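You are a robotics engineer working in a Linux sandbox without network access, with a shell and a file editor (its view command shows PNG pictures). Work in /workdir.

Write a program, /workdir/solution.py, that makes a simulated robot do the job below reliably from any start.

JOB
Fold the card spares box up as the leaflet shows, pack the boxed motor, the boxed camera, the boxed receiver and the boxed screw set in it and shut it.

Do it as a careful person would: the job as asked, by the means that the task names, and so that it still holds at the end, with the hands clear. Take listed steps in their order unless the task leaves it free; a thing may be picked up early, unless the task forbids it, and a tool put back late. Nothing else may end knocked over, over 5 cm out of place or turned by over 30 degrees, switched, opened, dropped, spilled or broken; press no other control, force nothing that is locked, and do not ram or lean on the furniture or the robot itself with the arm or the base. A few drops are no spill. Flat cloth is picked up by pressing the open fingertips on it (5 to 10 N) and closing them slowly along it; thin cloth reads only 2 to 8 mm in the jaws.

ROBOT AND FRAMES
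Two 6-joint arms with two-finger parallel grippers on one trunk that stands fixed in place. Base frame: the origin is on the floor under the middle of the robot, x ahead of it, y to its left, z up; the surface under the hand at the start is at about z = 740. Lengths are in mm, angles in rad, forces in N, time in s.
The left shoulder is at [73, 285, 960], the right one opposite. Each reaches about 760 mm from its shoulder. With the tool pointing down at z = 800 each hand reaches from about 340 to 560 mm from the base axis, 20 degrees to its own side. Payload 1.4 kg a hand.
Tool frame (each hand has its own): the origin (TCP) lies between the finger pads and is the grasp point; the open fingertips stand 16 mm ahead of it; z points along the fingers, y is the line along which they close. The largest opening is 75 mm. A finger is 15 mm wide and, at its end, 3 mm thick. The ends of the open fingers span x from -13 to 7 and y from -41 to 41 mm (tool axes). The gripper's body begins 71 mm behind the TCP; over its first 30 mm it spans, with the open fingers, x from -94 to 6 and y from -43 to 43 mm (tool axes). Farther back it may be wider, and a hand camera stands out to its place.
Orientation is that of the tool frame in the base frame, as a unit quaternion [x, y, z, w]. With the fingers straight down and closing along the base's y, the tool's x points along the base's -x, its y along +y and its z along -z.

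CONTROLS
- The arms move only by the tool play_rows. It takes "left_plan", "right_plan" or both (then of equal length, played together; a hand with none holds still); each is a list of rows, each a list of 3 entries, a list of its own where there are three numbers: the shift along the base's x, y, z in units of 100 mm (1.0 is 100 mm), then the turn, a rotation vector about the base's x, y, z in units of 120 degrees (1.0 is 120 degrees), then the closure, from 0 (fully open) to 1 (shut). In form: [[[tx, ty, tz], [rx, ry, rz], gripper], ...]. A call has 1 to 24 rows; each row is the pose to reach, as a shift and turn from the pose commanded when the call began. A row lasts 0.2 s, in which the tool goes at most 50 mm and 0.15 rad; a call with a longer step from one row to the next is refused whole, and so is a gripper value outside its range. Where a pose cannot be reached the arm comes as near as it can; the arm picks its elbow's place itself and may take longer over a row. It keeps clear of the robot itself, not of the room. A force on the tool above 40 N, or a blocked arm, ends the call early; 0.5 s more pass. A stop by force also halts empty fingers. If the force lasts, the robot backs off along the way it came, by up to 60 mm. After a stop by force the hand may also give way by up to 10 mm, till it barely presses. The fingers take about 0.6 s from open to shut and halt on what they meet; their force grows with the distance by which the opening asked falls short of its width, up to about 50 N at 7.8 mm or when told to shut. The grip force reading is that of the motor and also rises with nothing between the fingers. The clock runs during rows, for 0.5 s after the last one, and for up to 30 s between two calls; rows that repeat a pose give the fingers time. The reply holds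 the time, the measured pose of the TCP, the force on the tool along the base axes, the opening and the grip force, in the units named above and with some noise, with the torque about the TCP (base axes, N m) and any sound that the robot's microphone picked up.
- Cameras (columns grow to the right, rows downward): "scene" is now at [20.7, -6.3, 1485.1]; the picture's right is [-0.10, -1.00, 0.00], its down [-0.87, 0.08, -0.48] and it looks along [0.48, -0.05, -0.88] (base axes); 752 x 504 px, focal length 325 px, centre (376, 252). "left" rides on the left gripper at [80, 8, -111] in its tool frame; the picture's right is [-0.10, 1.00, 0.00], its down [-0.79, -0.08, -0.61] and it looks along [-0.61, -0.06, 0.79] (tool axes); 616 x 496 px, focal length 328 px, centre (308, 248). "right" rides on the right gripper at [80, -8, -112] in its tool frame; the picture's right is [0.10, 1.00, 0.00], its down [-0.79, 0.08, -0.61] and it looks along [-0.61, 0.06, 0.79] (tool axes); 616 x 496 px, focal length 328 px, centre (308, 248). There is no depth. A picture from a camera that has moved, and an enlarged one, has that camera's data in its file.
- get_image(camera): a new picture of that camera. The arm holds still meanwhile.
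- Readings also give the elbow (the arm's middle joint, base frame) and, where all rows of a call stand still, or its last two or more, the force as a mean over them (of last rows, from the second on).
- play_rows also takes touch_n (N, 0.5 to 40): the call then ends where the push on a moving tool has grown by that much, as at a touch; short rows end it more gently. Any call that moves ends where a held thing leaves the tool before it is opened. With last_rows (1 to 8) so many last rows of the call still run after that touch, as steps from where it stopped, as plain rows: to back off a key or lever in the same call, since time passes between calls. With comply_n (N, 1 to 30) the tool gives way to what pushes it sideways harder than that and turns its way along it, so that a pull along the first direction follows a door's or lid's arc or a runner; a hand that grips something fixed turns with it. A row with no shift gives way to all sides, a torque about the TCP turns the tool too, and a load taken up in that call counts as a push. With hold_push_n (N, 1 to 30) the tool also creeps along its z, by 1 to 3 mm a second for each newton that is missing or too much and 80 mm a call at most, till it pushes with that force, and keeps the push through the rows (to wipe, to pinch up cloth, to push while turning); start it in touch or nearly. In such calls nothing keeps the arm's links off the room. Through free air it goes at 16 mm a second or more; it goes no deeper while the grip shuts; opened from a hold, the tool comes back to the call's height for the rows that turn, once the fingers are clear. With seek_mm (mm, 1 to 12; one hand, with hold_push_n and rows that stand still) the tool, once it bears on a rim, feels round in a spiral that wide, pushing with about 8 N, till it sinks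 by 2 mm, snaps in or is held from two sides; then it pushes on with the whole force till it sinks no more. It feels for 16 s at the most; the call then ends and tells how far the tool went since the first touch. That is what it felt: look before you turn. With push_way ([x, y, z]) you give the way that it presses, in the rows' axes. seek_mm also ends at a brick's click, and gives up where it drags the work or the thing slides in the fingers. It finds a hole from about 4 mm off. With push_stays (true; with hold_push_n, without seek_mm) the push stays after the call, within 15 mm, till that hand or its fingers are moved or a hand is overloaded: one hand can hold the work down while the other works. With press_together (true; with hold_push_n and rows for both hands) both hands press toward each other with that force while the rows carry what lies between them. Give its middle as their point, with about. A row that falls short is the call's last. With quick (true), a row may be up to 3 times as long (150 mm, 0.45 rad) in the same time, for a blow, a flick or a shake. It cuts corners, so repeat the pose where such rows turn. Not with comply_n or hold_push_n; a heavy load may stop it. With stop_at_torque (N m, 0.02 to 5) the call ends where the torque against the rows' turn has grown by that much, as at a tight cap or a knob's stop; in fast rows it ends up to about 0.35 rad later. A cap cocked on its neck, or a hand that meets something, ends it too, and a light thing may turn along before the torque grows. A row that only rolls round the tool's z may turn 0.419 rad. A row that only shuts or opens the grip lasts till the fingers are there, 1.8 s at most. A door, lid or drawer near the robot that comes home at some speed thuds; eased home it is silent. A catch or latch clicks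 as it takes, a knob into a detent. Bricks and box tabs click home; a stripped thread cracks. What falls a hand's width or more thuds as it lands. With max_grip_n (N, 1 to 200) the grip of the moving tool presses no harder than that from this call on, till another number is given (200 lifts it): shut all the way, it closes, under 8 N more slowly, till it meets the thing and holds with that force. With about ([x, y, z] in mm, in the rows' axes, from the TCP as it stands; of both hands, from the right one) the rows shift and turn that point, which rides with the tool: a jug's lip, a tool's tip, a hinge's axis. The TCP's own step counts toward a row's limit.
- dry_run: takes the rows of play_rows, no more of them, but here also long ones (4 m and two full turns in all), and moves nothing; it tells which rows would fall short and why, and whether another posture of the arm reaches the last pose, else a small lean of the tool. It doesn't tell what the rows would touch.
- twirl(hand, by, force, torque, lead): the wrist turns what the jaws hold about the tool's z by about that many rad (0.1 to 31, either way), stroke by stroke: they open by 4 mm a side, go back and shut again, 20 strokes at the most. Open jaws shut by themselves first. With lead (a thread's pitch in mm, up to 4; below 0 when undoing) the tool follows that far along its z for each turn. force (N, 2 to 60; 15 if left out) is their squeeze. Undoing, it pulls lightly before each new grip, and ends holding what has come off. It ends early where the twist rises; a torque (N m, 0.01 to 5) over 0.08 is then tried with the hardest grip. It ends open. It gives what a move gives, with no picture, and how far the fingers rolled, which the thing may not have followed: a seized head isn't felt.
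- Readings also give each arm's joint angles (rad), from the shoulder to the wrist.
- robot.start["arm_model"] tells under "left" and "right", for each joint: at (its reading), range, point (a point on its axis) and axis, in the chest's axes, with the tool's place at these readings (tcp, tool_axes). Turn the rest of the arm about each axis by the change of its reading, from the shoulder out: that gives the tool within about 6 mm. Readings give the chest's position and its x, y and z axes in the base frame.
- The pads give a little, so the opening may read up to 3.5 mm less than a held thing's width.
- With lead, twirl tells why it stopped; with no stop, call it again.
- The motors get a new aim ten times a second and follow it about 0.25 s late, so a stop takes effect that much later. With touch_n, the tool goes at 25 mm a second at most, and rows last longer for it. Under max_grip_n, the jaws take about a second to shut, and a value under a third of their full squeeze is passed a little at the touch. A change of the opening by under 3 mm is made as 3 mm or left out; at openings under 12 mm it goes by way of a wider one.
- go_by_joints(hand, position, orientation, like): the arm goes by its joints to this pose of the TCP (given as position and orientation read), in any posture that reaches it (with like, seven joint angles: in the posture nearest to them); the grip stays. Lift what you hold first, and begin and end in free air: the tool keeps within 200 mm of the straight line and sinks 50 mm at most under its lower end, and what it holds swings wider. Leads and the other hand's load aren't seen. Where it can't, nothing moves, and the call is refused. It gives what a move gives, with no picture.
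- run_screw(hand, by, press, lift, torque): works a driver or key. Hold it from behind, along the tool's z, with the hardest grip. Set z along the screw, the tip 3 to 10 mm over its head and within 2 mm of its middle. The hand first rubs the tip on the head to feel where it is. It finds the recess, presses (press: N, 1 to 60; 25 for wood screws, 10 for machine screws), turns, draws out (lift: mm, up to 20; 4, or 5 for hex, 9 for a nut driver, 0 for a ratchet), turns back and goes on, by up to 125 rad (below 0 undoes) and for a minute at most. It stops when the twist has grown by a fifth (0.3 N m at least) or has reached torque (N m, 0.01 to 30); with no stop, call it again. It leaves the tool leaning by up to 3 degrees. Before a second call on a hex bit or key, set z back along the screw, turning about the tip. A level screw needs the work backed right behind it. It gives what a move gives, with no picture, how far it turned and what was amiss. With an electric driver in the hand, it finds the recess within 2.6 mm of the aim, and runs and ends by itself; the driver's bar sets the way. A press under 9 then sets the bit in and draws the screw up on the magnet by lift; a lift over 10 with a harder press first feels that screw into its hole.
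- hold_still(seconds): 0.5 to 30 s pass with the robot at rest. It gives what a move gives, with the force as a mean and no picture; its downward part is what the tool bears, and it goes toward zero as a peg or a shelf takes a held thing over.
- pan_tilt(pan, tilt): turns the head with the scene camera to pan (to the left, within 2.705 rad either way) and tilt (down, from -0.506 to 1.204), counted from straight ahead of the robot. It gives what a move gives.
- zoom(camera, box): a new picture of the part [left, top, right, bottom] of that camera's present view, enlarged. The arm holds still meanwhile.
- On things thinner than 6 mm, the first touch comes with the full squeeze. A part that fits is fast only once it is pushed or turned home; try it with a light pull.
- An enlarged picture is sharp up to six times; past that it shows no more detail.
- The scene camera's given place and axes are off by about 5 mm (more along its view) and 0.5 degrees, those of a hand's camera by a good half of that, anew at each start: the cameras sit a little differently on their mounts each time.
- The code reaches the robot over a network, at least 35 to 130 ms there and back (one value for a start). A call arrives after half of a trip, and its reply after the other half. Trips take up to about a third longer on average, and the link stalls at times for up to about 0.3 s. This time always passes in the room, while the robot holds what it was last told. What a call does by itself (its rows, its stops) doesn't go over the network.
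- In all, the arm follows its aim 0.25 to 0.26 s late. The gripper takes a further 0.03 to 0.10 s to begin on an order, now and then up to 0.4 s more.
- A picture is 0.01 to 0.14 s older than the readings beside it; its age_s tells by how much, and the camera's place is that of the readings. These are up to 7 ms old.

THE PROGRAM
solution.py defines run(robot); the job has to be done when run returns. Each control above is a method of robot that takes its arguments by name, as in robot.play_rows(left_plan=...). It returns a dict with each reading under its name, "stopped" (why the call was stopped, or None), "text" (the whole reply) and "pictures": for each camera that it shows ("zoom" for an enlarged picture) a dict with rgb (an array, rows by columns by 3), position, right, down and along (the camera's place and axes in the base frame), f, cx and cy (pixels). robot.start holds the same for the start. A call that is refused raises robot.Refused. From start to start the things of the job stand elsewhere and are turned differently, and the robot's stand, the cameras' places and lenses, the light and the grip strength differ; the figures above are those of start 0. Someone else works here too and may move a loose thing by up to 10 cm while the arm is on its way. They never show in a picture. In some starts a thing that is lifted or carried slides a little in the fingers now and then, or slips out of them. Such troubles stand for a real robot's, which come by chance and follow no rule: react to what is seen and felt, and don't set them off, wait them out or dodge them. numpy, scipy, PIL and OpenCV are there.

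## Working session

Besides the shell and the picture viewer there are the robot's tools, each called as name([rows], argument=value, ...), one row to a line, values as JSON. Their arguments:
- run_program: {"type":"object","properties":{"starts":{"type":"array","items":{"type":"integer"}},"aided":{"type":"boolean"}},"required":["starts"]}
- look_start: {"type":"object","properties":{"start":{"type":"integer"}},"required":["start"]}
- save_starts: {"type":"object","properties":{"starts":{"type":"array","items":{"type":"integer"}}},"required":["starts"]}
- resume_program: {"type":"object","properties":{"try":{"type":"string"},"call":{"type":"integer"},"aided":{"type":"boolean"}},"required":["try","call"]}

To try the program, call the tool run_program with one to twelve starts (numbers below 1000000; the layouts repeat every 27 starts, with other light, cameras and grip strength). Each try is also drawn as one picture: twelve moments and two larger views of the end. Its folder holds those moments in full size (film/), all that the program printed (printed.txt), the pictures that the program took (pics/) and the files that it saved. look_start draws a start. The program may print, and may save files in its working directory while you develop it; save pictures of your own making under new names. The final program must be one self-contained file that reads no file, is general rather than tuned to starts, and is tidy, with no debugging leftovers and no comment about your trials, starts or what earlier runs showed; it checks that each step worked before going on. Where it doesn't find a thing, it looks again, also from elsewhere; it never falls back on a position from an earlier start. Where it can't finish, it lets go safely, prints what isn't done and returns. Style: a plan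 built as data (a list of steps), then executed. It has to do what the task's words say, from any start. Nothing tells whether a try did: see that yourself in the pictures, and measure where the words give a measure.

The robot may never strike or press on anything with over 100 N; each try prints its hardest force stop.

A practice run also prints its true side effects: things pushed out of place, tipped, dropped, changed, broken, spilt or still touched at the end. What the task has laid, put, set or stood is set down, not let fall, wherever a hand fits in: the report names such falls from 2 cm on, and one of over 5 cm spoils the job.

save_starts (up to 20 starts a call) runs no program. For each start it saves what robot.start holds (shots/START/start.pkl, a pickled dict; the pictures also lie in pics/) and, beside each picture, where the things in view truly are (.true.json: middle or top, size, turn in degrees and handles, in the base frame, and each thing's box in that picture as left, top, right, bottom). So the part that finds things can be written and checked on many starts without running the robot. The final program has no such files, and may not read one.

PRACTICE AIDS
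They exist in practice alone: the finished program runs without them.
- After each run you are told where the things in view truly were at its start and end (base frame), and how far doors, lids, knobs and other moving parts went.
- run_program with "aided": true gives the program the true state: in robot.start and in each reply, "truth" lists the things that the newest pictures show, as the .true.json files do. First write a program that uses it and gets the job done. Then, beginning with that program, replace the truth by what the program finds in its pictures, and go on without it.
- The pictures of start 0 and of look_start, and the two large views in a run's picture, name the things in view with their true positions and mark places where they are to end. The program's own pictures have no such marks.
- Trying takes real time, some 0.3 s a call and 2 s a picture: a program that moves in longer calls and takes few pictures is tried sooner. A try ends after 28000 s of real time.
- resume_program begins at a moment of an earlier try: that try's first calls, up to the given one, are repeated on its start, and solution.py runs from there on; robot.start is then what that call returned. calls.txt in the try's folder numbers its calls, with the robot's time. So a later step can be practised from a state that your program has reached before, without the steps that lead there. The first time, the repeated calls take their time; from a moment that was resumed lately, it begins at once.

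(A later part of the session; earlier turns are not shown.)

```bash
cd /workdir; cat dev/dbg.py dev/v.py dev/v1.py dev/v2.py dev/w1.py
```

```text
# NOTES (dev only)
Leaflet: 1 flat, 2 sides up, 3 four ears in, 4 front wall up, 5 roll inner wall over (tabs in slots), 6 back wall+lid up, 7 wings+tuck in, 8 lid shut (wings inside sides, tuck inside front wall).
Box frame: u front->back (angle = yaw+90deg), v left, origin base middle. table z=740, card ~2.6-3 thick, hinge z~741.4
 hinges: sides v=+-96.5 (to 142, u +-73.5); front u=-76.5; walltop u=-121.7; inner u=-128.6 (to -172.5, tabs to -175.3 at v 37..70; half w 94.3->91.3)
 ears hinge u=+-73.2, v 100.2..140.5; front to u=-132.6 (chamfer -112.5/130.5), back to 126 (chamfer 107/131)
 back u=76.5 (half w 97.3); lid hinge u=122.7; tuck hinge u=265.3 (half 87.3 -> 76 at 303); wings hinge v=91.5, to 129.8 (u 169..245)
 slots u -73..-68.3, v 35..72
Layouts: box x 328..478, y 50..204, yaw -64..-121; tray 200x200x10 (floor z 744) ~280 to the right of box. motor 44x44x30 black, camera 52x38x28 orange, receiver 54x34x20 blue, screws 48x34x22 green. orange cloth behind tray, leaflet behind the blank, white bin at left.
truth lists only 16 things. run_program output is long (~2k tokens/start). dev/util.py: load/proj/rect helpers.
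Kinematics exact (dev/lib.py fk/ik): base (60,+-300), shoulder +20 at z960, upper 264, forearm (245,60), wrist 74, tool z166.3 x44.
Dev: dev/mk.sh exp.py concatenates dev/lib.py + experiment into solution.py
Gripper: wedge fingers, straight edge on camera side (+x), flare to -x and outward y; camera = 22mm cube on a stalk. dev/m.py RUN|last cols width [names] -> pics/m.png montage. pics/ numbering != call numbers (match by order).
get_image replies hold no readings. 3 starts x (110 calls, 53 pics) = 3 min.
CALIB (dev/a1.py PnP on blank outline OUT in dev/util.py (good to 0.2mm; wing curve needs +1.5), dev/a2.py): true arm = wrist joint offsets (up to 7 deg) + base offset (up to 35mm, ~1deg) + wrist gravity flex 0.55deg/Nm + cam mount(2mm,.2deg); residual 0.7mm rms (backlash ~0.3deg). Scene cam error up to 18mm at table. Tracking lag (stiction) +-8..14mm.
Joint dead band (lag by direction): j0 .4deg, j1 1.7, j2 .9, wrist .9 -> feedforward in joint space. force reading is NOT useful to recover cmd.
Real code in parts: src/10_math.py 20_arm.py 30_vision.py ... ; dev/b.sh EXP builds solution.py = src/* + dev/dbg.py + EXP
src 10..40 work: find_blank + calibrate (8 views/hand, 37 calls), feedforward tracking 1-2mm; settle() overshoots (not needed so far).
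Experiments: def experiment(rig, st); dbg() -> out.txt (dev/o prints); mark(rig,tag,**extra) saves state; dev/b.sh EXP RUN TAG embeds state for resume_program. SPY.show() prints truth angles after a picture. 006_start1 call 37 = 'cal'.
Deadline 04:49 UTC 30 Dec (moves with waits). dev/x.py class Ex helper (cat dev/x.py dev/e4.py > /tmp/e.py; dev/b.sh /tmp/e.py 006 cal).
PHYSICS: flap lifted by friction with UPRIGHT finger (tilt 0 or -10), pressed 10mm beyond edge (~4N); tilt>=8deg outward rides over. Tip on card reads w=3.6, on table 0.7. Hold-down cmd w=-12 gives 8N. Wrist is soft (~0.5N/mm). White tub at left: left forearm hits it at 65deg outward tilt.
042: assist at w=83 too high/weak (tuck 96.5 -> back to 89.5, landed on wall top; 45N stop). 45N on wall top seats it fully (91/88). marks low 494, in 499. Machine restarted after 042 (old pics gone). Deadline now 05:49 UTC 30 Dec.
043: passive shoehorn (R tip inside wall, lean 24) gets tuck(90) in (sticks a while), lid 92, NO click, springs open => no latch; hold must come from tuck spring (set ~55, max ~108) (+friction). Wing rear edges on ears hold B. Don't pre-bend lid crease (B must rise first). Replay of 470 calls takes ~20 min real.
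PLAN C: tuck prefold only 108; close: L hook to total 148, R fingertip on tuck face r24, L moves to rear edge (r17) presses 12N, R pushes tuck to 103 + down (position feedback), R presses home, hold 20 s.
044 (keep/044_start1): new poses for tuck(108 -> set 56)/wings/pack all WORK (R forearm leant on something 15N at call 352, L approach to right wing). Hook closing with tuck 56 FAILED: L finger ended on top of the tuck, B stayed ~70, wings jammed on ears. marks: open 418, packed 470. Resume 311 + 213 calls took 26 min.
045: pin at lid's left edge (as raise_lid) gets B=90/lid 21 fine; after R lets go at 110 the box SLIDES (3.3N push at s=90). -> R keeps hold till 148 with grasp at right end (v-70, lean 58, w38). 044@470 cached. replay 470 calls ~10 min.
046: R (v-68, lean57, w37) flare corner (x=-94 at 72mm) meets tuck at total ~130 -> let go at 121; pin at s=128. Thumb at total 132 bent tuck to 86+ and slipped (lid not low enough). cached resume of 56 calls = 4 min.
047: pin s=128 + R lets go at 120 + to 148 + thumb hand-over WORK. L backing at s=17,12N closed the lid by itself (lid spring only ~160) -> backing at s=8, 10N.
< truncated lines 68-80 >
... w~60) sweeps tuck flat (7N), L pitches to close.
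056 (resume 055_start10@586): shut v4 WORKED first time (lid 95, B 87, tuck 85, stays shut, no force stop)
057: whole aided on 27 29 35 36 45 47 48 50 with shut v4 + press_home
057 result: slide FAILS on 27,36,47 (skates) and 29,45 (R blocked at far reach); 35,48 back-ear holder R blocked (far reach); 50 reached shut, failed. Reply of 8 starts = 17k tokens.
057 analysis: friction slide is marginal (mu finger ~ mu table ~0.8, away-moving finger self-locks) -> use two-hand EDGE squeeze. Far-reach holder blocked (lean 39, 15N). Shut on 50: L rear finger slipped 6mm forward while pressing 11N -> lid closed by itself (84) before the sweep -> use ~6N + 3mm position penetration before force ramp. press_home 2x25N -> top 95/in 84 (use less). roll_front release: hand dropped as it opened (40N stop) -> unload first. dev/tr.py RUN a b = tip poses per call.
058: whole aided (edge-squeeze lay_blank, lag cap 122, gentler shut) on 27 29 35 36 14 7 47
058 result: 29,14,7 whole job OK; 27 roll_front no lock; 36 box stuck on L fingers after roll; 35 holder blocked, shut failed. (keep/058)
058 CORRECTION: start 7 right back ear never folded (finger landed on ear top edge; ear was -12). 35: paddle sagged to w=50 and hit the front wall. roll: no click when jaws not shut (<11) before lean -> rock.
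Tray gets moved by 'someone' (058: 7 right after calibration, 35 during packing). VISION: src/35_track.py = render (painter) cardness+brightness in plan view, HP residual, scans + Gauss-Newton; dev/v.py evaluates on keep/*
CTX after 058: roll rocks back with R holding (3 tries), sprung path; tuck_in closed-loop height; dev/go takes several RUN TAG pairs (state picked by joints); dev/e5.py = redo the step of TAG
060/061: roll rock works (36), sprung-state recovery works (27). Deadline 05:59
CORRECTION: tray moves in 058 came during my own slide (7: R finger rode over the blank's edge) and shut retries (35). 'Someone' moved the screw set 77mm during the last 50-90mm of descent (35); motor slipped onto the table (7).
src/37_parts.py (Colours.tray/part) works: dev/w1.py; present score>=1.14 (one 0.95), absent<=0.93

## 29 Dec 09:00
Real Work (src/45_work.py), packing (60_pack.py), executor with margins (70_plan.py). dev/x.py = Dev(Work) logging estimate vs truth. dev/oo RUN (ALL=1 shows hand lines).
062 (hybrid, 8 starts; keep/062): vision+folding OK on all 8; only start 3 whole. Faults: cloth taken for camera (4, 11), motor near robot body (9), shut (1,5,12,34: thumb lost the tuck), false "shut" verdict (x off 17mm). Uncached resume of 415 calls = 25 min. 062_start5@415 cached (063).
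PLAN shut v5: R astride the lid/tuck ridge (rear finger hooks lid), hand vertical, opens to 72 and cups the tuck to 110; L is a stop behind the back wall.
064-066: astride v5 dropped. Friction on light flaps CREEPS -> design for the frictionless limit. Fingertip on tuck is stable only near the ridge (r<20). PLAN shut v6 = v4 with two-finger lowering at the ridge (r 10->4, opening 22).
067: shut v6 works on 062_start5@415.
# ---- dev only
import pickle, base64, zlib, time, traceback
np.set_printoptions(suppress=True, precision=1, linewidth=200)
_OUT = []; ONLY = []
def dbg(*a):
    _OUT.append(' '.join('%.2f' % x if isinstance(x, float) else str(x) for x in a))
class Spy:
    """wraps robot: logs calls, keeps truth"""
    def __init__(s, robot, n0=0):
        s._r = robot; s.start = robot.start; s.Refused = robot.Refused; s.n = n0; s.log = []; s.T = {}; s.cams = []; s.states = {}
        s._truth(robot.start)
    def _truth(s, r):
        t = r.get('truth') or []
        for a in (t['things'] if isinstance(t, dict) else t): s.T[a['name'].replace('card spares box ', '')] = dict(a, n=s.n)
    def __getattr__(s, name):
        f = getattr(s._r, name)
        def call(**kw):
            r = f(**kw); s.n += 1; s._truth(r)
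            extra = [l for l in r['text'].split('\n') if l and not l.startswith(('t:', 'left_', 'right_', 'chest', 'head', 'left joints', 'right joints', 'stops so far'))]
            if extra and name not in ('get_image', 'zoom'): dbg('  #', s.n, ' | '.join(extra)[:260])
            s.log.append(dict({k: v for k, v in r.items() if k not in ('pictures', 'text')}, n=s.n, name=name))
            return r
        return call
    def show(s, tag=''):
        b = s.T.get('card spares box')
        if not b: return
        ab = {'inner wall': 'in', 'wall top': 'top', 'front wall': 'F', 'back wall': 'B', 'left side': 'L', 'right side': 'R', 'lid': 'lid'}
        dbg(s.n, tag, '| box', '%d,%d,%d %d %d' % (*b['centre'], b['yaw'], b['tilt']), '' if b['n'] == s.n else '(old)', ' '.join(('%s=%.1f' if ONLY else '%s=%.0f') % (ab.get(k) or ''.join(w[0] for w in k.split()), t['now']) for k, t in sorted(s.T.items()) if 'now' in t and t['n'] == s.n and abs(t['now']) > .5 and (not ONLY or any(o in k for o in ONLY))))
def _wrap(name):
    f = getattr(Rig, name)
    def g(self, *a, **k):
        c = f(self, *a, **k)
        SPY.cams.append(dict(n=SPY.n, p=c.p, R=c.R, f=c.f, centre=c.centre, T={k: dict(t) for k, t in SPY.T.items()}, kind=a[0] if name == 'look' else 'scene', tag=SPY.__dict__.get('tag', ''), step=SPY.__dict__.get('step', ''), expected=(lambda b: b and (b.middle, b.heading, b.folds, b.pitch))(SPY.__dict__.get('expected')), q={h: self.arm[h].q for h in HANDS}, width={h: self.arm[h].width for h in HANDS}, error={h: self.arm[h].error for h in HANDS}, goal={h: self.arm[h].goal for h in HANDS}, force={h: self.arm[h].force for h in HANDS}))
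        return c
    setattr(Rig, name, g)
_wrap('look'); _wrap('overview')
def mark(rig, tag, **extra):
    SPY.states[tag] = dict(n=SPY.n, arms={h: pickle.loads(pickle.dumps(rig.arm[h].__dict__)) for h in HANDS}, scene=(rig.scene.p, rig.scene.R, rig.scene.f, rig.scene.centre), extra=pickle.loads(pickle.dumps(extra)))
    dbg('MARK', tag, 'call', SPY.n)
def begin(robot):
    global SPY
    if STATE is None:
        SPY = Spy(robot); return Rig(SPY), None
    sts = [pickle.loads(zlib.decompress(base64.b64decode(t))) for t in STATES]
    st = sts[0] if SMOKE else min(sts, key=lambda t: sum(norm(t['arms'][h]['q'] - np.delete(robot.start[h + '_joint angles'], 2)) for h in HANDS))
    globals()['TAG'] = st['tag']
    SPY = Spy(robot, st['n']); rig = Rig.__new__(Rig); rig.robot = SPY; rig.heard = []; rig.arm = {}
    for h in HANDS:
        rig.arm[h] = Arm.__new__(Arm); rig.arm[h].__dict__.update(dict(dict(strained=st['arms'][h]['goal'], push=NO_PUSH, astray=True), **st['arms'][h]))
    rig.scene = Camera(np.zeros((504, 752, 3), np.uint8), *st['scene'])
    return rig, st['extra']
def run(robot):
    rig, st = begin(robot)
    try: experiment(rig, st)
    except Exception: dbg(traceback.format_exc()[-700:]); print('EXC')
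    try: SPY.tag = 'end'; rig.overview([(x, y, TABLE) for x in (120, 820) for y in (-250, 500)])
    except Exception: pass
    pickle.dump(dict(log=SPY.log, cams=SPY.cams, states=SPY.states), open('log.pkl', 'wb'))
    open('out.txt', 'w').write('\n'.join(l for l in _OUT if l) + '\n')
exec(open('/workdir/dev/ds.py').read())
import time
RUNS = sorted(glob.glob('/workdir/keep/05[5789]/*') + glob.glob('/workdir/keep/06*/*'))
def looks(runs=RUNS, every=False):
    out = []
    for d in runs:
        L = load(d)
        for c in L['cams']:
            if 'truth' in c or (every and c['kind'] == 'scene' and c['tag'] not in ('peek', 'tray', 'inside', 'end') and c.get('expected')):
                c['run'] = d.split('/')[-1].replace('_start', '/'); out.append(c)
    return out
def B(t): return Box(t[0], t[1], t[2], t[3])
def show(a, lo=-45, hi=45): return np.repeat((np.clip((a[::-1, ::-1] - lo) / (hi - lo), 0, 1) * 255).astype(np.uint8)[..., None], 3, 2)
def hulls(c):
    H = [PLATE]
    for h in HANDS:
        a = arm_of(c, h); a.width = c['width'][h]; H += a.hulls()
    return H
AB = ['x', 'y', 'hd', 'pitch'] + [{'inner wall': 'in', 'wall top': 'top', 'front wall': 'F', 'back wall': 'B', 'left side': 'L', 'right side': 'R', 'lid': 'lid', 'tuck': 'tk'}.get(k) or ''.join(w[0] for w in k.split()) for k in FLAPS]
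def view_of(c, b=None): return View(cam(c), box_corners(b or B(c['expected']))[0], 45, hulls(c))
def overlay(c, *boxes):
    k = cam(c); im = cv2.resize(k.rgb, None, fx=2, fy=2, interpolation=cv2.INTER_CUBIC); allp = []
    for b, col in zip(boxes, ((255, 0, 0), (0, 160, 255), (0, 255, 0))):
        px = 2 * k.project(box_corners(b)[0]) - .5; allp.append(px)
        for o, ring, n, cut in FACES:
            if n[2] > .5: cv2.polylines(im, [np.round(16 * px[ring]).astype(np.int32)], True, col, 1, cv2.LINE_AA, 4)
    allp = np.concatenate(allp); m = (allp.min(0) + allp.max(0)) / 2; r = np.ptp(allp, axis=0).max() / 2 + 30
    return cv2.warpAffine(im, np.array([[1, 0, r - m[0]], [0, 1, r - m[1]]]), (int(2 * r), int(2 * r)))
def truth_of(c):
    t = B(c['truth']).numbers(); ok = np.array([1, 1, 1, 1] + [k in c['truth'][4] for k in FLAPS], bool); return t, ok
exec(open('/workdir/dev/v.py').read())
import multiprocessing, sys
cv2.setNumThreads(1)
def chain_run(d):
    """as the program would: the expectation is the last estimate plus what the step changed"""
    out = []; est = tr = None; locked = False; I = NUMBERS.index
    for c in looks([d]):
        if c['run'].startswith('055') and c['step'].startswith(('shut', 'low')) and c['n'] > 600 or c['run'] == '058/36' and c['n'] > 290: break
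        e = B(c['expected']).numbers(); st = c['step']
        if est is not None: e = np.where((np.abs(e - tr) < 1e-6) & (np.arange(len(e)) > 3), est, e)
        if st.startswith('raise the front') and e[I('front wall')] == 45: e[4:7] = 50, 1, 1
        if st.startswith(('raise the back', 'stand')) and c['tag'] == 'look': e[I('lid')] = 2
        if e[I('tuck')] == 62: e[I('tuck')] = 56
        tr, ok = truth_of(c); fixed = [] if c['tag'] == 'held' else ['pitch']
        if tr[I('wall top')] > 65 and tr[I('front wall')] > 85 and ok[I('front wall')] or locked:
            locked = True
            for k, a in LOCKED.items(): e[I(k)] = a
            fixed += list(LOCKED); ok[[I('wall top'), I('inner wall')]] = False
        t = time.time(); f = Fit(view_of(c, Box.of(e)), Box.of(e), fixed); est = f.solve().x; t = time.time() - t; m = f.match()
        c0 = f.cost(est, 2); f.x = np.where(ok & f.free, tr, est); f.refine(2, 2)
        out.append(dict(c=c, e=e, est=est, tr=tr, ok=ok, t=t, q=f.cost(f.x, 2) - c0, alt=f.x, m=m, m2=f.match()))
        if (np.abs(est - tr) * ok)[:3].max() > 5: est = f.x
    return out
if __name__ == '__main__':
    runs = [r for r in RUNS if len(sys.argv) < 2 or any(a in r for a in sys.argv[1:])]
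    R = sum(multiprocessing.Pool(2).map(chain_run, runs, 1), []); pickle.dump(R, open('/tmp/v1.pkl', 'wb'))
    E = np.array([np.where(r['ok'], r['est'] - r['tr'], np.nan) for r in R])
    print(len(R), 'looks', '%.1f s' % np.mean([r['t'] for r in R]))
    print(' '.join('%s %.1f/%.1f/%.1f' % (a, np.nanmedian(e), np.nanpercentile(np.abs(e), 68), np.nanpercentile(np.abs(e), 95)) for a, e in zip(AB, E.T)))
    lim = np.array([3, 3, 1.5, 3] + [14 if k in ('wall top', 'inner wall') else 8 for k in FLAPS]); n = 0
    for i, (r, e) in enumerate(zip(R, E)):
        bad = np.flatnonzero(np.abs(np.nan_to_num(e)) > lim)
        if len(bad):
            n += 1
            if n < int(os.environ.get('N', 45)): print(i, r['c']['run'], r['c']['n'], r['c']['step'][:20], r['c']['tag'][0], '%+.0f %.2f/%.2f' % (r['q'], r['m'], r['m2']), ' '.join('%s %.0f>%.0f(%.0f)' % (AB[j], r['e'][j], r['est'][j], r['tr'][j]) for j in bad)[:130])
    print('bad', n, 'match of good', np.round(np.percentile([r['m'] for r, e in zip(R, E) if np.abs(e[:3]).max() < 5], (0, 2, 10, 50, 90)), 2).tolist())
"""show results of v1: indices"""
exec(open('/workdir/dev/v.py').read())
import sys
R = pickle.load(open('/tmp/v1.pkl', 'rb')); ims = []
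for i in map(int, sys.argv[1:]):
    r = R[i]; t = np.where(r['ok'], r['tr'], r['est']); ims.append(overlay(r['c'], Box.of(r['est']), *([Box.of(t)] if os.environ.get('T', '1') == '1' else [])))
    print(i, ' '.join('%s %.0f%s' % (a, e, '(%.0f)' % u if o and abs(e - u) > 2 else '') for a, e, u, o in zip(AB, r['est'], r['tr'], r['ok'])))
sheet(ims, min(3, len(ims)) if len(ims) != 4 else 2, 660 if len(ims) != 4 else 800)
"""evaluate tray and part finding"""
exec(open('/workdir/dev/v.py').read())
import multiprocessing, sys
cv2.setNumThreads(1)
def one(d):
    L=load(d); out=[]; st=[v['extra'] for v in L['states'].values()]
    if not st or 'turn' not in st[0]: return out
    st=st[0]; mine=lambda p: st['pivot']+st['off']+rz(st['turn'])[:2,:2]@(vec(*p[:2])-st['pivot'])
    lev=[c for c in L['cams'] if c['kind']=='scene'][2]
    for i,c in enumerate(L['cams']):
        if c['kind']!='scene' or not (i==0 or c['tag'] in ('tray','inside') or c['tag']=='look' and c['step'].startswith('pack')): continue
        k=cam(c).placed(lev['p'],lev['R']); h,w=k.rgb.shape[:2]
        rays=np.array([[(u-k.centre[0])/k.f,(v-k.centre[1])/k.f,1] for u in (0,w) for v in (0,h)])@k.R.T
        pts=(k.p+rays*((740-k.p[2])/rays[:,2:])).clip((150,-450,740),(620,330,740))
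        t=time.time(); v=View(k,pts,0,hulls(c)); C=Colours(v); tag='%s %d %s'%(d[-11:],c['n'],c['tag'] or 'wide')
        if c['tag'] in ('','tray'):
            tr=C.tray(); T=c['T']['order tray']
            out.append((tag,'tray',1,*(vec(99,99,99) if tr is None else np.r_[tr.middle-mine(T['centre']),deg(tr.heading-st['turn'])-T['yaw']-90]),True,None))
        for name,kind in PARTS.items():
            T=c['T'][name]; sp=v.spots(vec(*mine(T['centre']),760)[None])[0]
            vis=T['n']==c['n'] and all(C.pick(v.free,sp+np.array(o))>.5 and (0<sp+o).all() and (sp+o<v.size).all() for o in ((30,30),(-30,30),(30,-30),(-30,-30)))
            gone=not any(C.pick(v.free,sp+np.array(o))>.5 and (0<sp+o).all() and (sp+o<v.size).all() for o in ((40,40),(-40,40),(40,-40),(-40,-40),(0,0)))
            if not vis and not gone: continue
            s,p=C.part(kind); per=90 if 'motor' in name else 180
            out.append((tag,name,s,*(p.middle-mine(T['centre'])),(deg(p.heading-st['turn'])-T['yaw']-90+per/2)%per-per/2,vis,p.size[2]==kind.size[2]))
    return out
if __name__=='__main__':
    runs=[r for r in sorted(glob.glob('/workdir/keep/0[56][0-9]/*')) if len(sys.argv)<2 or any(a in r for a in sys.argv[1:])]
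    t=time.time(); R=sum(multiprocessing.Pool(2).map(one,runs,1),[]); print(time.time()-t)
    for name in ['tray',*PARTS]:
        A=np.array([r[2:6] for r in R if r[1]==name and r[6]]); G=[r[2] for r in R if r[1]==name and not r[6]]
        print(name,len(A),'score',np.round(np.percentile(A[:,0],(0,5,50)),2).tolist(),'med',np.median(A[:,1:],0),'95%',np.percentile(np.abs(A[:,1:]),95,axis=0),'absent',np.round(sorted(G)[-3:],2).tolist())
    n=0
    for r in R:
        if r[6] and (max(abs(r[3]),abs(r[4]))>4.5 or abs(r[5])>6 or r[7] is False) and n<30: n+=1; print(r[0],r[1],'%.2f'%r[2],vec(*r[3:6]),r[7])
```

```bash
cd /workdir; ls runs | tail -30; ls keep/062 keep/064 keep/065 keep/066 keep/067; cat dev/oo dev/m.py
```

```text
057_start27
057_start29
057_start35
057_start36
057_start45
057_start47
057_start48
057_start50
058_start14
058_start27
058_start29
058_start35
058_start36
058_start7
059_start27
060_start36
061_start27
062_start1
062_start11
062_start12
062_start3
062_start34
062_start4
062_start5
062_start9
063_start5
064_start5
065_start5
066_start5
067_start5
keep/062:
062_start1
062_start11
062_start12
062_start3
062_start34
062_start4
062_start5
062_start9

keep/064:
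064_start5

keep/065:
065_start5

keep/066:
066_start5

keep/067:
067_start5
#!/bin/bash
# oo RUN [from-pattern] : compact out.txt
cd /workdir; d=runs/$1; [ -d $d ] || d=$(ls -d runs/$1* | tail -1)
sed -n "/${2:-.}/,\$p" $d/out.txt | grep -v "^    [.] ${ALL:+XX}" | sed 's/^MARK/M/; s/| box/|/; s/ call [0-9]*$//; s/approached as far as the arm can: //' | python3 -c "
import sys,re
last={}
for l in sys.stdin:
    l=l.rstrip()
    def f(m):
        k,v=m.group(1),float(m.group(2)); o=last.get(k)
        if o is not None and abs(o-v)<2.5: return ''
        last[k]=v; return m.group(0)
    print(re.sub(r' +',' ',re.sub(r'\b([A-Za-z]+)=(-?[\d.]+)(?![\d(]) ?',f,l))[:${3:-200}])"
#!/usr/bin/env python3
"""montage: m.py RUN cols width names..."""
import sys, glob
from PIL import Image, ImageDraw
run=(glob.glob('/workdir/runs/'+sys.argv[1]) or [None])[0] or sorted(glob.glob('/workdir/runs/%s*'%('' if sys.argv[1]=='last' else sys.argv[1])),key=lambda p:int(p.split('/')[-1].split('_')[0]))[-1]
cols=int(sys.argv[2]); w=int(sys.argv[3]); fs=[]
for n in sys.argv[4:] or ['*']:
    if n.startswith('f'): fs+=sorted(glob.glob(run+'/film/%s*.png'%n[1:]))
    elif '-' in n and n[0].isdigit():
        a,b=map(int,n.split('-')); fs+=[f for f in sorted(glob.glob(run+'/pics/*.png')) if a<=int(f.split('/')[-1].split('_')[0])<=b]
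    elif n.isdigit(): fs+=sorted(glob.glob(run+'/pics/%03d_*.png'%int(n)))
    elif n.startswith('/'): fs+=sorted(glob.glob(run+n))
    else: fs+=[f for f in sorted(glob.glob(run+'/pics/*%s*.png'%n)) if '/000_' not in f]
ims=[Image.open(f).convert('RGB') for f in fs]
h=int(w*min(i.height/i.width for i in ims))
W=Image.new('RGB',(w*cols,h*((len(ims)+cols-1)//cols)))
for k,(f,i) in enumerate(zip(fs,ims)):
    s=min(w/i.width,h/i.height); i=i.resize((int(i.width*s),int(i.height*s)),Image.LANCZOS)
    d=ImageDraw.Draw(i); t=f.split('/')[-1][:-4]; d.rectangle([0,0,6*len(t)+4,12],fill='black'); d.text((2,0),t,fill='yellow')
    W.paste(i,((k%cols)*w,(k//cols)*h))
W.save('/workdir/pics/m.png'); print(run,len(ims),W.size)
```

```bash
cd /workdir; cat dev/ds.py; cat dev/smoke.py; for r in 062_start1 062_start5 062_start12 062_start34; do echo == $r; dev/oo $r 'MARK shut the lid 0' 170 | head -24; done
```

```text
"""datasets: pictures with logged camera, truth and joints"""
import pickle, glob, json, os
from PIL import Image
exec(open('/workdir/dev/off.py').read())
def load(run):
    d = run if os.path.isdir(run) else [p for p in ('/workdir/keep/054/' + run, '/workdir/keep/' + run, '/workdir/runs/' + run) if os.path.isdir(p)][0]
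    L = pickle.load(open(d + '/log.pkl', 'rb')); fs = [f for f in sorted(glob.glob(d + '/pics/*.png'), key=lambda f: int(os.path.basename(f).split('_')[0])) if '/000_' not in f]
    fs = fs[-len(L['cams']):]
    for c, f in zip(L['cams'], fs): c['file'] = f
    return L
def cam(c): return Camera(np.asarray(Image.open(c['file']).convert('RGB')), c['p'], c['R'], c['f'], c['centre'])
def arm_of(c, h):
    a = Arm.__new__(Arm); a.hand = h; a.base = vec(60, 300 * SIDE[h], 900); a.error = c['error'][h]; a.q = a.strained = c['q'][h]; return a
def true_spheres(c, h):
    a = arm_of(c, h); s = spheres(h, a.q + a.offsets(a.q, a.error), c['width'][h]); s[:, :3] = a.base + (s[:, :3] - a.base) @ expm(a.error[6:9]).T + a.error[9:12]; return s
def sheet(ims, cols, w, name='m'):
    h = int(w * min(i.shape[0] / i.shape[1] for i in ims)); W = Image.new('RGB', (w * cols, h * ((len(ims) + cols - 1) // cols)))
    for k, i in enumerate(ims):
        s = min(w / i.shape[1], h / i.shape[0]); W.paste(Image.fromarray(np.ascontiguousarray(i)).resize((int(i.shape[1] * s), int(i.shape[0] * s)), Image.LANCZOS), (k % cols * w, k // cols * h))
    W.save('/workdir/pics/%s.png' % name)
"""kinematic smoke test of solution.py: exceptions, joint limits, hand-hand / plate clearances"""
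import sys, os, pickle, json, numpy as np
sys.path.insert(0, '/workdir'); os.chdir('/tmp')
import solution as S
def spheres(h, q, o):
    p, R, pts, _ = S.chain(h, q); L = []
    for z in (0, 15, 30, 45, 60, 72, 85):
        for x in np.linspace(np.interp(z, (0, 54, 72), (-6, -57, -94)), 6, 2 + z // 15):
            for k in (-1, 1): L.append((x, k * min(45, o / 2 + 3 + .12 * z + .0016 * z * z), -z, 0))
    L += [(x, y, z, 0) for x in (-94, -68, -42, -16, 10) for y in (-45, -22, 0, 22, 45) for z in (-87, -110)]
    L += [(-44, 0, z, 29) for z in (-125, -150)] + [(85, 8 * S.SIDE[h], -131, 17), (20, 0, -135, 6), (50, 0, -131, 6)]
    L = np.array(L, float); W = np.c_[p + (L[:, :3] + [0, 0, 16]) @ R.T, L[:, 3]]
    return np.r_[W, links(h, q)]
def links(h, q):
    p, R, pts, ax = S.chain(h, q); sh, el, fa, wr = pts[1:5]; f = S.unit(fa - el)
    R2 = np.column_stack([f, ax[1], np.cross(f, ax[1])]) @ S.ry(np.arctan2(60, 245))
    L = [(wr, 42), (wr + 64 * S.SIDE[h] * ax[4], 42), (fa, 46)] + [(el + R2 @ S.vec(x, 0, 60), r) for x, r in ((180, 36), (120, 36), (65, 40), (10, 45))] + [(sh + t * (el - sh), r) for t, r in ((1, 56), (.75, 52), (.5, 42))]
    return np.array([[*a, r] for a, r in L])
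def real(a, q, o):
    c = spheres(a.hand, q + a.offsets(q, a.error), o); c[:, :3] = a.base + (c[:, :3] - a.base) @ S.expm(a.error[6:9]).T + a.error[9:12]; return c
LAG = float(os.environ.get('LAG', 95))
ERRORS = pickle.load(open('/workdir/dev/errors.pkl', 'rb'))
INIT = S.Arm.__init__
def errors(lay):
    key = int(os.environ.get('ERR', lay if lay in ERRORS else lay + 27 if lay + 27 in ERRORS else 0))
    def init(a, hand, start): INIT(a, hand, start); a.error = ERRORS[key][hand].copy() if key in ERRORS else a.error
    S.Arm.__init__ = init
import glob
def truth(i):
    T = {}
    for f in glob.glob('/workdir/shots/%d/pics/*.true.json' % i):
        for a in json.load(open(f))['things']: T[a['name']] = a
    return T
def boxdist(c, lo, hi):
    d = np.maximum(np.array(lo) - c[:, :3], c[:, :3] - np.array(hi)); return (np.linalg.norm(np.maximum(d, 0), axis=1) + np.minimum(d.max(1), 0) - c[:, 3]).min()
ROOM = json.load(open('/workdir/dev/room.json')) if os.path.exists('/workdir/dev/room.json') else {}
class Fake:
    class Refused(Exception): pass
    def __init__(s, lay):
        s.start = pickle.load(open('/workdir/shots/%d/start.pkl' % lay, 'rb')); s.n = 0; s.rows = s.sent = 0; s.warn = {}; s.lay = lay
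        s.T = truth(lay); s.start['truth'] = list(s.T.values()); s.tray = S.vec(*s.T['order tray']['centre'][:2]); s.room = dict(tub=list(s.tray + (95, 610)), leaf=max(695, s.tray[0] + 365), edge=s.tray[0] - 170)
        st = pickle.loads(S.zlib.decompress(S.base64.b64decode(S.STATE))) if S.STATE else None
        s.aim = {h: st['arms'][h]['aim'] if st else S.Arm(h, s.start).aim for h in S.HANDS}; s.w = {h: 0. for h in S.HANDS}; s.n = st['n'] if st else 0
        if st: s.tray = st['extra'].get('tray', S.vec(339, -173)); s.room = dict(s.room, tub=list(s.tray + (95, 610)))
        s.q = {h: S.inverse(h, *s.aim[h]) for h in S.HANDS}
        errors(lay); s.arms = {h: S.Arm(h, s.start) for h in S.HANDS}
        if st:
            for h in S.HANDS: s.arms[h].error = st['arms'][h]['error']
    def reply(s):
        r = dict(stopped=None, text='', pictures={}, t=0., heard='click')
        for h in S.HANDS:
            q = s.q[h]; r.update({h + '_joint angles': np.insert(q, 2, 0), h + '_position': S.chain(h, q)[0], h + '_width': max(2, s.w[h]), h + '_force': [0, 0, 0], h + '_torque': [0, 0, 0], h + '_finger_force': 0})
        return r
    def note(s, key, value, info=''):
        f = sys._getframe(); names = []
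        while f:
            if f.f_code.co_filename.endswith('solution.py') and f.f_code.co_name not in ('call', 'send', 'move', 'travel', 'run', 'experiment', 'early', 'late', 'execute', 'go', 'attempt'):
                names.append(f.f_code.co_name + ''.join(':' + str(f.f_locals[k]) for k in ('panel', 'place') if k in f.f_locals and f.f_code.co_name.startswith(('fold', 'raise_lid'))))
            f = f.f_back
        key = (key, names[-1])
        if os.environ.get('V'):
            f = sys._getframe(); lines = []
            while f:
                if f.f_code.co_filename.endswith('solution.py') and f.f_code.co_name not in ('call', 'send', 'move', 'travel', 'run', 'experiment', 'execute', 'go', 'attempt'): lines.append('%s:%d' % (f.f_code.co_name, f.f_lineno - f.f_code.co_firstlineno))
                f = f.f_back
            key = (key[0], '<'.join(lines[:3]))
        if key not in s.warn or value < s.warn[key][0]: s.warn[key] = (value, s.n, info)
    def packing(s):
        f = sys._getframe()
        while f:
            if f.f_code.co_name in ('pack', 'shut_lid', 'tuck_in', 'lower_lid'): return True
            f = f.f_back
    def check(s, q, tag):
        B = {h: spheres(h, q[h], s.w[h]) if tag else real(s.arms[h], q[h], s.w[h]) for h in S.HANDS}; a, b = B['left'], B['right']
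        D = np.linalg.norm(a[:, None, :3] - b[None, :, :3], axis=2) - a[:, None, 3] - b[None, :, 3]; d = D.min()
        nm = lambda i: ['upper', 'elbow', 'elbow', 'fa4', 'fa3', 'fa2', 'fa1', 'pitchlink', 'motor', 'wrist', 'stalk', 'stalk', 'cam', 'cyl', 'cyl'][len(a) - 1 - i] if len(a) - 1 - i < 15 else 'body' if len(a) - 1 - i < 65 else 'finger'
        if d < 16: s.note('hands' + tag, d, '/'.join(map(nm, np.unravel_index(D.argmin(), D.shape))))
        for h in S.HANDS:
            c = B[h][:-3]; d = np.hypot(np.maximum(c[:, 0] - 147, 0), np.maximum(c[:, 2] - 893, 0)) - c[:, 3] - 14 * (c[:, 3] > 0) - 4 * (c[:, 3] == 0)
            if d.min() < 6 and tag: s.note('plate ' + h + tag, d.min(), nm(int(d.argmin())))
            if tag: continue
            d = boxdist(c, (*s.room['tub'], 0), (900, 900, 830))
            if d < 20: s.note('tub ' + h, d, nm(int(np.argmin([boxdist(c[i:i + 1], (*s.room['tub'], 0), (900, 900, 830)) for i in range(len(c))]))))
            d = s.room['leaf'] - (c[:, 0] + c[:, 3] - .25 * (c[:, 2] - 740)).max()
            if d < 15: s.note('leaf ' + h, d)
            d = (c[30:, 2] - c[30:, 3]).min() - 740
            if d < 3: s.note('table ' + h, d)
            if not s.packing():
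                d = min(boxdist(c, (*(S.vec(*t['centre'][:2]) - 30), 0), (*(S.vec(*t['centre'][:2]) + 30), 2 * t['centre'][2] - 744)) for k, t in s.T.items() if k.startswith('boxed'))
                if d < 8: s.note('parts ' + h, d)
    def send(s, rows):
        s.sent = s.rows + len(next(iter(rows.values())))
        for i in range(len(next(iter(rows.values())))):
            for h in rows:
                q = s.q[h] = rows[h][i][0]; s.w[h] = rows[h][i][1]; m = np.minimum(q - S.JOINT_LOW, S.JOINT_HIGH - q)
                if m.min() < .04: s.note('limit %s j%d' % (h, m.argmin()), S.deg(m.min()), np.round(S.chain(h, q)[0]))
            if i % 2 == 0: s.check(s.q, '')
    def play_rows(s, **k):
        n = max(len(k.get(h + '_plan', [])) for h in S.HANDS); s.rows += n; start = dict(s.aim)
        for i in range(n):
            for h in S.HANDS:
                if h + '_plan' in k:
                    t, r, _ = k[h + '_plan'][i]; s.aim[h] = (start[h][0] + 100 * np.array(t), S.expm(np.array(r) * S.rad(120)) @ start[h][1])
            if i == n - 1:
                for h in S.HANDS:
                    p, R = S.chain(h, s.q[h])[:2]; lag = S.norm(p - s.aim[h][0]); dq = S.deg(np.abs(S.inverse(h, *s.aim[h]) - s.q[h]))
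                    if lag > LAG and s.sent <= s.rows: s.note('lag ' + h, -lag, 'turn %.0f j%d %.0f' % (S.deg(S.norm(S.logm(R @ s.aim[h][1].T))), dq.argmax(), dq.max()))
            if i % 3 == 2 or i == n - 1: s.check({h: S.inverse(h, *s.aim[h]) for h in S.HANDS}, ' aim')
        s.n += 1; return s.reply()
    def hold_still(s, **k): s.n += 1; s.rows += 5 * k['seconds']; return s.reply()
    def go_by_joints(s, **k): s.n += 1; return s.reply()
    def pan_tilt(s, **k): return s.reply()
    def get_image(s, camera): s.n += 1; return dict(text='', pictures={camera: s.start['pictures'][camera]})
    def zoom(s, camera, box): s.n += 1; return dict(text='', pictures={'zoom': s.start['pictures'][camera]})
def one(lay):
    os.makedirs('/tmp/s%d' % lay, exist_ok=True); os.chdir('/tmp/s%d' % lay); S._OUT.clear()
    f = Fake(lay); S.SMOKE = f
    def spy(rig, rows, **o): f.send(rows); return SEND(rig, rows, **o)
    S.Rig.send = spy; b = f.T['card spares box']; S.find_blank = lambda rig: S.Box(b['centre'][:2], S.rad(b['yaw'] + 90)); t = f.T['order tray']; S.Colours.tray = lambda c: S.Tray(t['centre'][:2], S.rad(t['yaw'] + 90)); S.calibrate = lambda *a: None
    S.check_grip = lambda *a: None; S.Spy.show = lambda *a: None
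    S.run(f); t = open('out.txt').read()
    return f.warn, t[t.index('Traceback') if 'Traceback' in t else -700:] if 'Error' in t or 'Failed' in t else '', f.n, f.rows
SEND = S.Rig.send
if __name__ == '__main__':
    lays = [int(a) for a in sys.argv[1:]] or [1]; W = {}
    for lay, (warn, err, n, rows) in zip(lays, multiprocessing.Pool(2).map(one, lays, 1)):
        for k, v in warn.items(): W.setdefault(k, []).append((lay, *v))
        if err: print(lay, err[-600:])
    for (k, where), L in W.items(): L.sort(key=lambda l: l[1]); print(k, where, ' '.join('%d:%.0f' % l[:2] for l in L[:6]), '(%d)' % len(L), L[0][3])
    print('smoke done', n, 'calls', rows, 'rows')
== 062_start1
M shut the lid 0
425 HELD 375,86,-1 m0.89 err -0,-0,0.2 p0/0 F=90 top=78 in=103 B=41 lid=0 tk=55 L=90 lfe=90 lbe=94 lw=89 R=90 rfe=90 rbe=90 rw=86
434 HELD 373,85,0 m0.90 err 1,-0,0.2 p3/0 B=90 lid=28 
M leant
M low
FAILED shut the lid the tuck did not go in behind the front wall
466 LOOK 377,83,4 m0.95 err -0,-0,0.2 B=48 lid=45 tk=38(53!) lbe=89 
M shut the lid 1
473 HELD 365,88,0 m0.72 err -0,0,0.0 p-0/0 B=49(44!) lw=83 
482 HELD 364,88,0 m0.76 err -2,-1,-0.3 p-1/0 B=67 lid=57 tk=33(54!) lw=88(83!) 
M leant
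M low
506 LOOK 418,35,-11 m0.62** err -14,3,1.2 B=61 lid=-1 tk=90 lbe=6 lw=88 rbe=81 
M shut the lid 2
515 HELD 369,88,-1 m0.54** err -3,2,-0.8 p-1/0 B=49 lid=38 tk=39 lbe=14 rbe=94(81!) 
523 HELD 371,88,0 m0.68 err -1,0,-0.1 p-1/0 B=88 lid=57(39!) tk=49(40!) lw=88(94!) 
M leant
M low
547 LOOK 378,51,-27 m0.66** err -1,-0,0.1 B=53 lid=12 tk=90 lbe=11 lw=88(94!) rbe=93 
LEFT ['shut the lid']
M end
== 062_start5
M shut the lid 0
422 HELD 374,169,10 m0.81 err -0,-0,0.3 p-0/0 F=90 top=80 in=100 B=43(35!) lid=11 tk=54 L=90 lfe=90 lbe=93 lw=85 R=90 rfe=90 rbe=93 rw=87
430 HELD 372,168,11 m0.74 err -0,-0,0.4 p1/0 B=90 lid=27 lbe=93(100!) lw=88 
M leant
M low
 # 445 the left forearm leant on something, up to 5 N
 # 446 the left forearm leant on something, up to 6 N
452 LOOK 360,157,7 m0.66 err -16,-3,0.2 B=47 lid=26(1!) tk=56(90!) lbe=93(2!) rbe=-4 
M shut the lid 1
463 HELD 353,169,11 m0.52**** err -16,-3,0.7 p0/0 lid=2 tk=81 lbe=6 rbe=92(-6!) 
471 HELD 352,167,14 m0.60 err -17,-6,0.1 p1/0 B=91 lid=43(26!) tk=53(89!) lw=88(96!) 
M leant
M low
493 LOOK 378,171,14 m0.65 err -17,-5,0.1 B=47(64!) lid=29(1!) tk=56(90!) lbe=93(5!) lw=88(97!) rw=90
M shut the lid 2
500 HELD 356,168,11 m0.57 err -17,-3,1.1 p-1/0 B=47(14!) tk=94 lw=59 rbe=92(-2!) rw=82
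509 HELD 353,165,13 m0.61 err -18,-5,0.2 p-0/0 lid=47(24!) tk=53(91!) lw=88(96!) rw=88
M leant
M low
 # 524 the left forearm leant on something, up to 4 N
 # 525 the left forearm leant on something, up to 5 N
535 LOOK 417,150,7 m0.87**** err -0,0,0.1 B=64 lid=35(24!) tk=56(91!) lbe=93(6!) lw=88(97!) 
LEFT ['shut the lid']
M end
== 062_start12
M shut the lid 0
398 HELD 372,129,4 m0.91 err -0,0,-0.3 p0/0 F=90 top=78 in=102 B=41 lid=2 tk=54 L=90 lfe=90 lbe=94 lw=88 R=89 rfe=90 rbe=88 rw=87
406 HELD 367,129,5 m0.76 err -2,-1,0.1 p-2/0 B=89 lid=28 
M leant
M low
428 LOOK 355,125,7 m0.59 err -15,-3,-0.3 B=78 lid=55(-2!) tk=35(91!) lbe=89(95!) lw=88(82!) rbe=81 
M shut the lid 1
435 HELD 365,130,5 m0.75 err -0,-0,0.1 p-0/0 B=51 lid=54 tk=33 lbe=76 rbe=88(81!) 
443 HELD 362,131,7 m0.76 err 0,-1,0.0 p-1/0 B=63 lid=62 tk=35(29!) rbe=-2 
M leant
M low
467 LOOK 395,65,-28 m0.69** err -1,-1,0.2 B=28 lid=43 tk=90 lbe=94 lw=83 rbe=84 
M shut the lid 2
474 HELD 377,128,4 m0.84 err 0,0,-0.0 p0/0 B=27(39!) lid=39 tk=46 lw=87 rbe=88 
482 HELD 370,129,6 m0.72 err 1,-1,-0.2 p1/0 B=90 lid=64(27!) lbe=100 lw=83(96!) 
M leant
M low
506 LOOK 368,85,-13 m0.68** err -0,-2,-0.1 top=89 in=90 B=59 lid=26 tk=45(85!) lbe=94 lw=83(93!) rw=84
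LEFT ['shut the lid']
M end
== 062_start34
M shut the lid 0
397 HELD 372,139,6 m0.90 err -1,-0,0.2 p-0/0 F=90 top=78 in=102 B=42 lid=0 tk=53 L=90 lfe=90 lbe=94 lw=88 R=89 rfe=90 rbe=90 rw=87
406 HELD 369,139,8 m0.79 err -0,-1,0.1 p1/0 B=90 lid=26 tk=56 
M leant
M low
 # 421 the left forearm leant on something, up to 4 N
 # 422 the left forearm leant on something, up to 5 N
428 LOOK 374,124,2 m0.76 err -1,-2,0.3 B=31 lid=25(49!) tk=57(90!) 
M shut the lid 1
435 HELD 371,140,6 m0.83 err -0,-0,0.3 p-0/0 B=46(35!) lid=38 tk=50 lw=85 
444 HELD 370,140,6 m0.64 err 0,-1,-0.3 p1/0 B=64 lid=40(65!) tk=54(45!) lw=88(77!) rbe=-4 
M leant
M low
 # 459 the left forearm leant on something, up to 4 N
 # 460 the left forearm leant on something, up to 5 N
 # 461 the left forearm leant on something, up to 5 N
466 LOOK 357,130,4 m0.57 err -17,-3,-0.1 B=89 lid=26(88!) tk=57(89!) lbe=86(94!) lw=88(79!) 
M press the front wall home 0
474 LOOK 358,130,4 m0.58 err -16,-3,0.0 lid=26(88!) tk=57(88!) lbe=86(94!) lw=88(79!) 
LEFT []
M end
```

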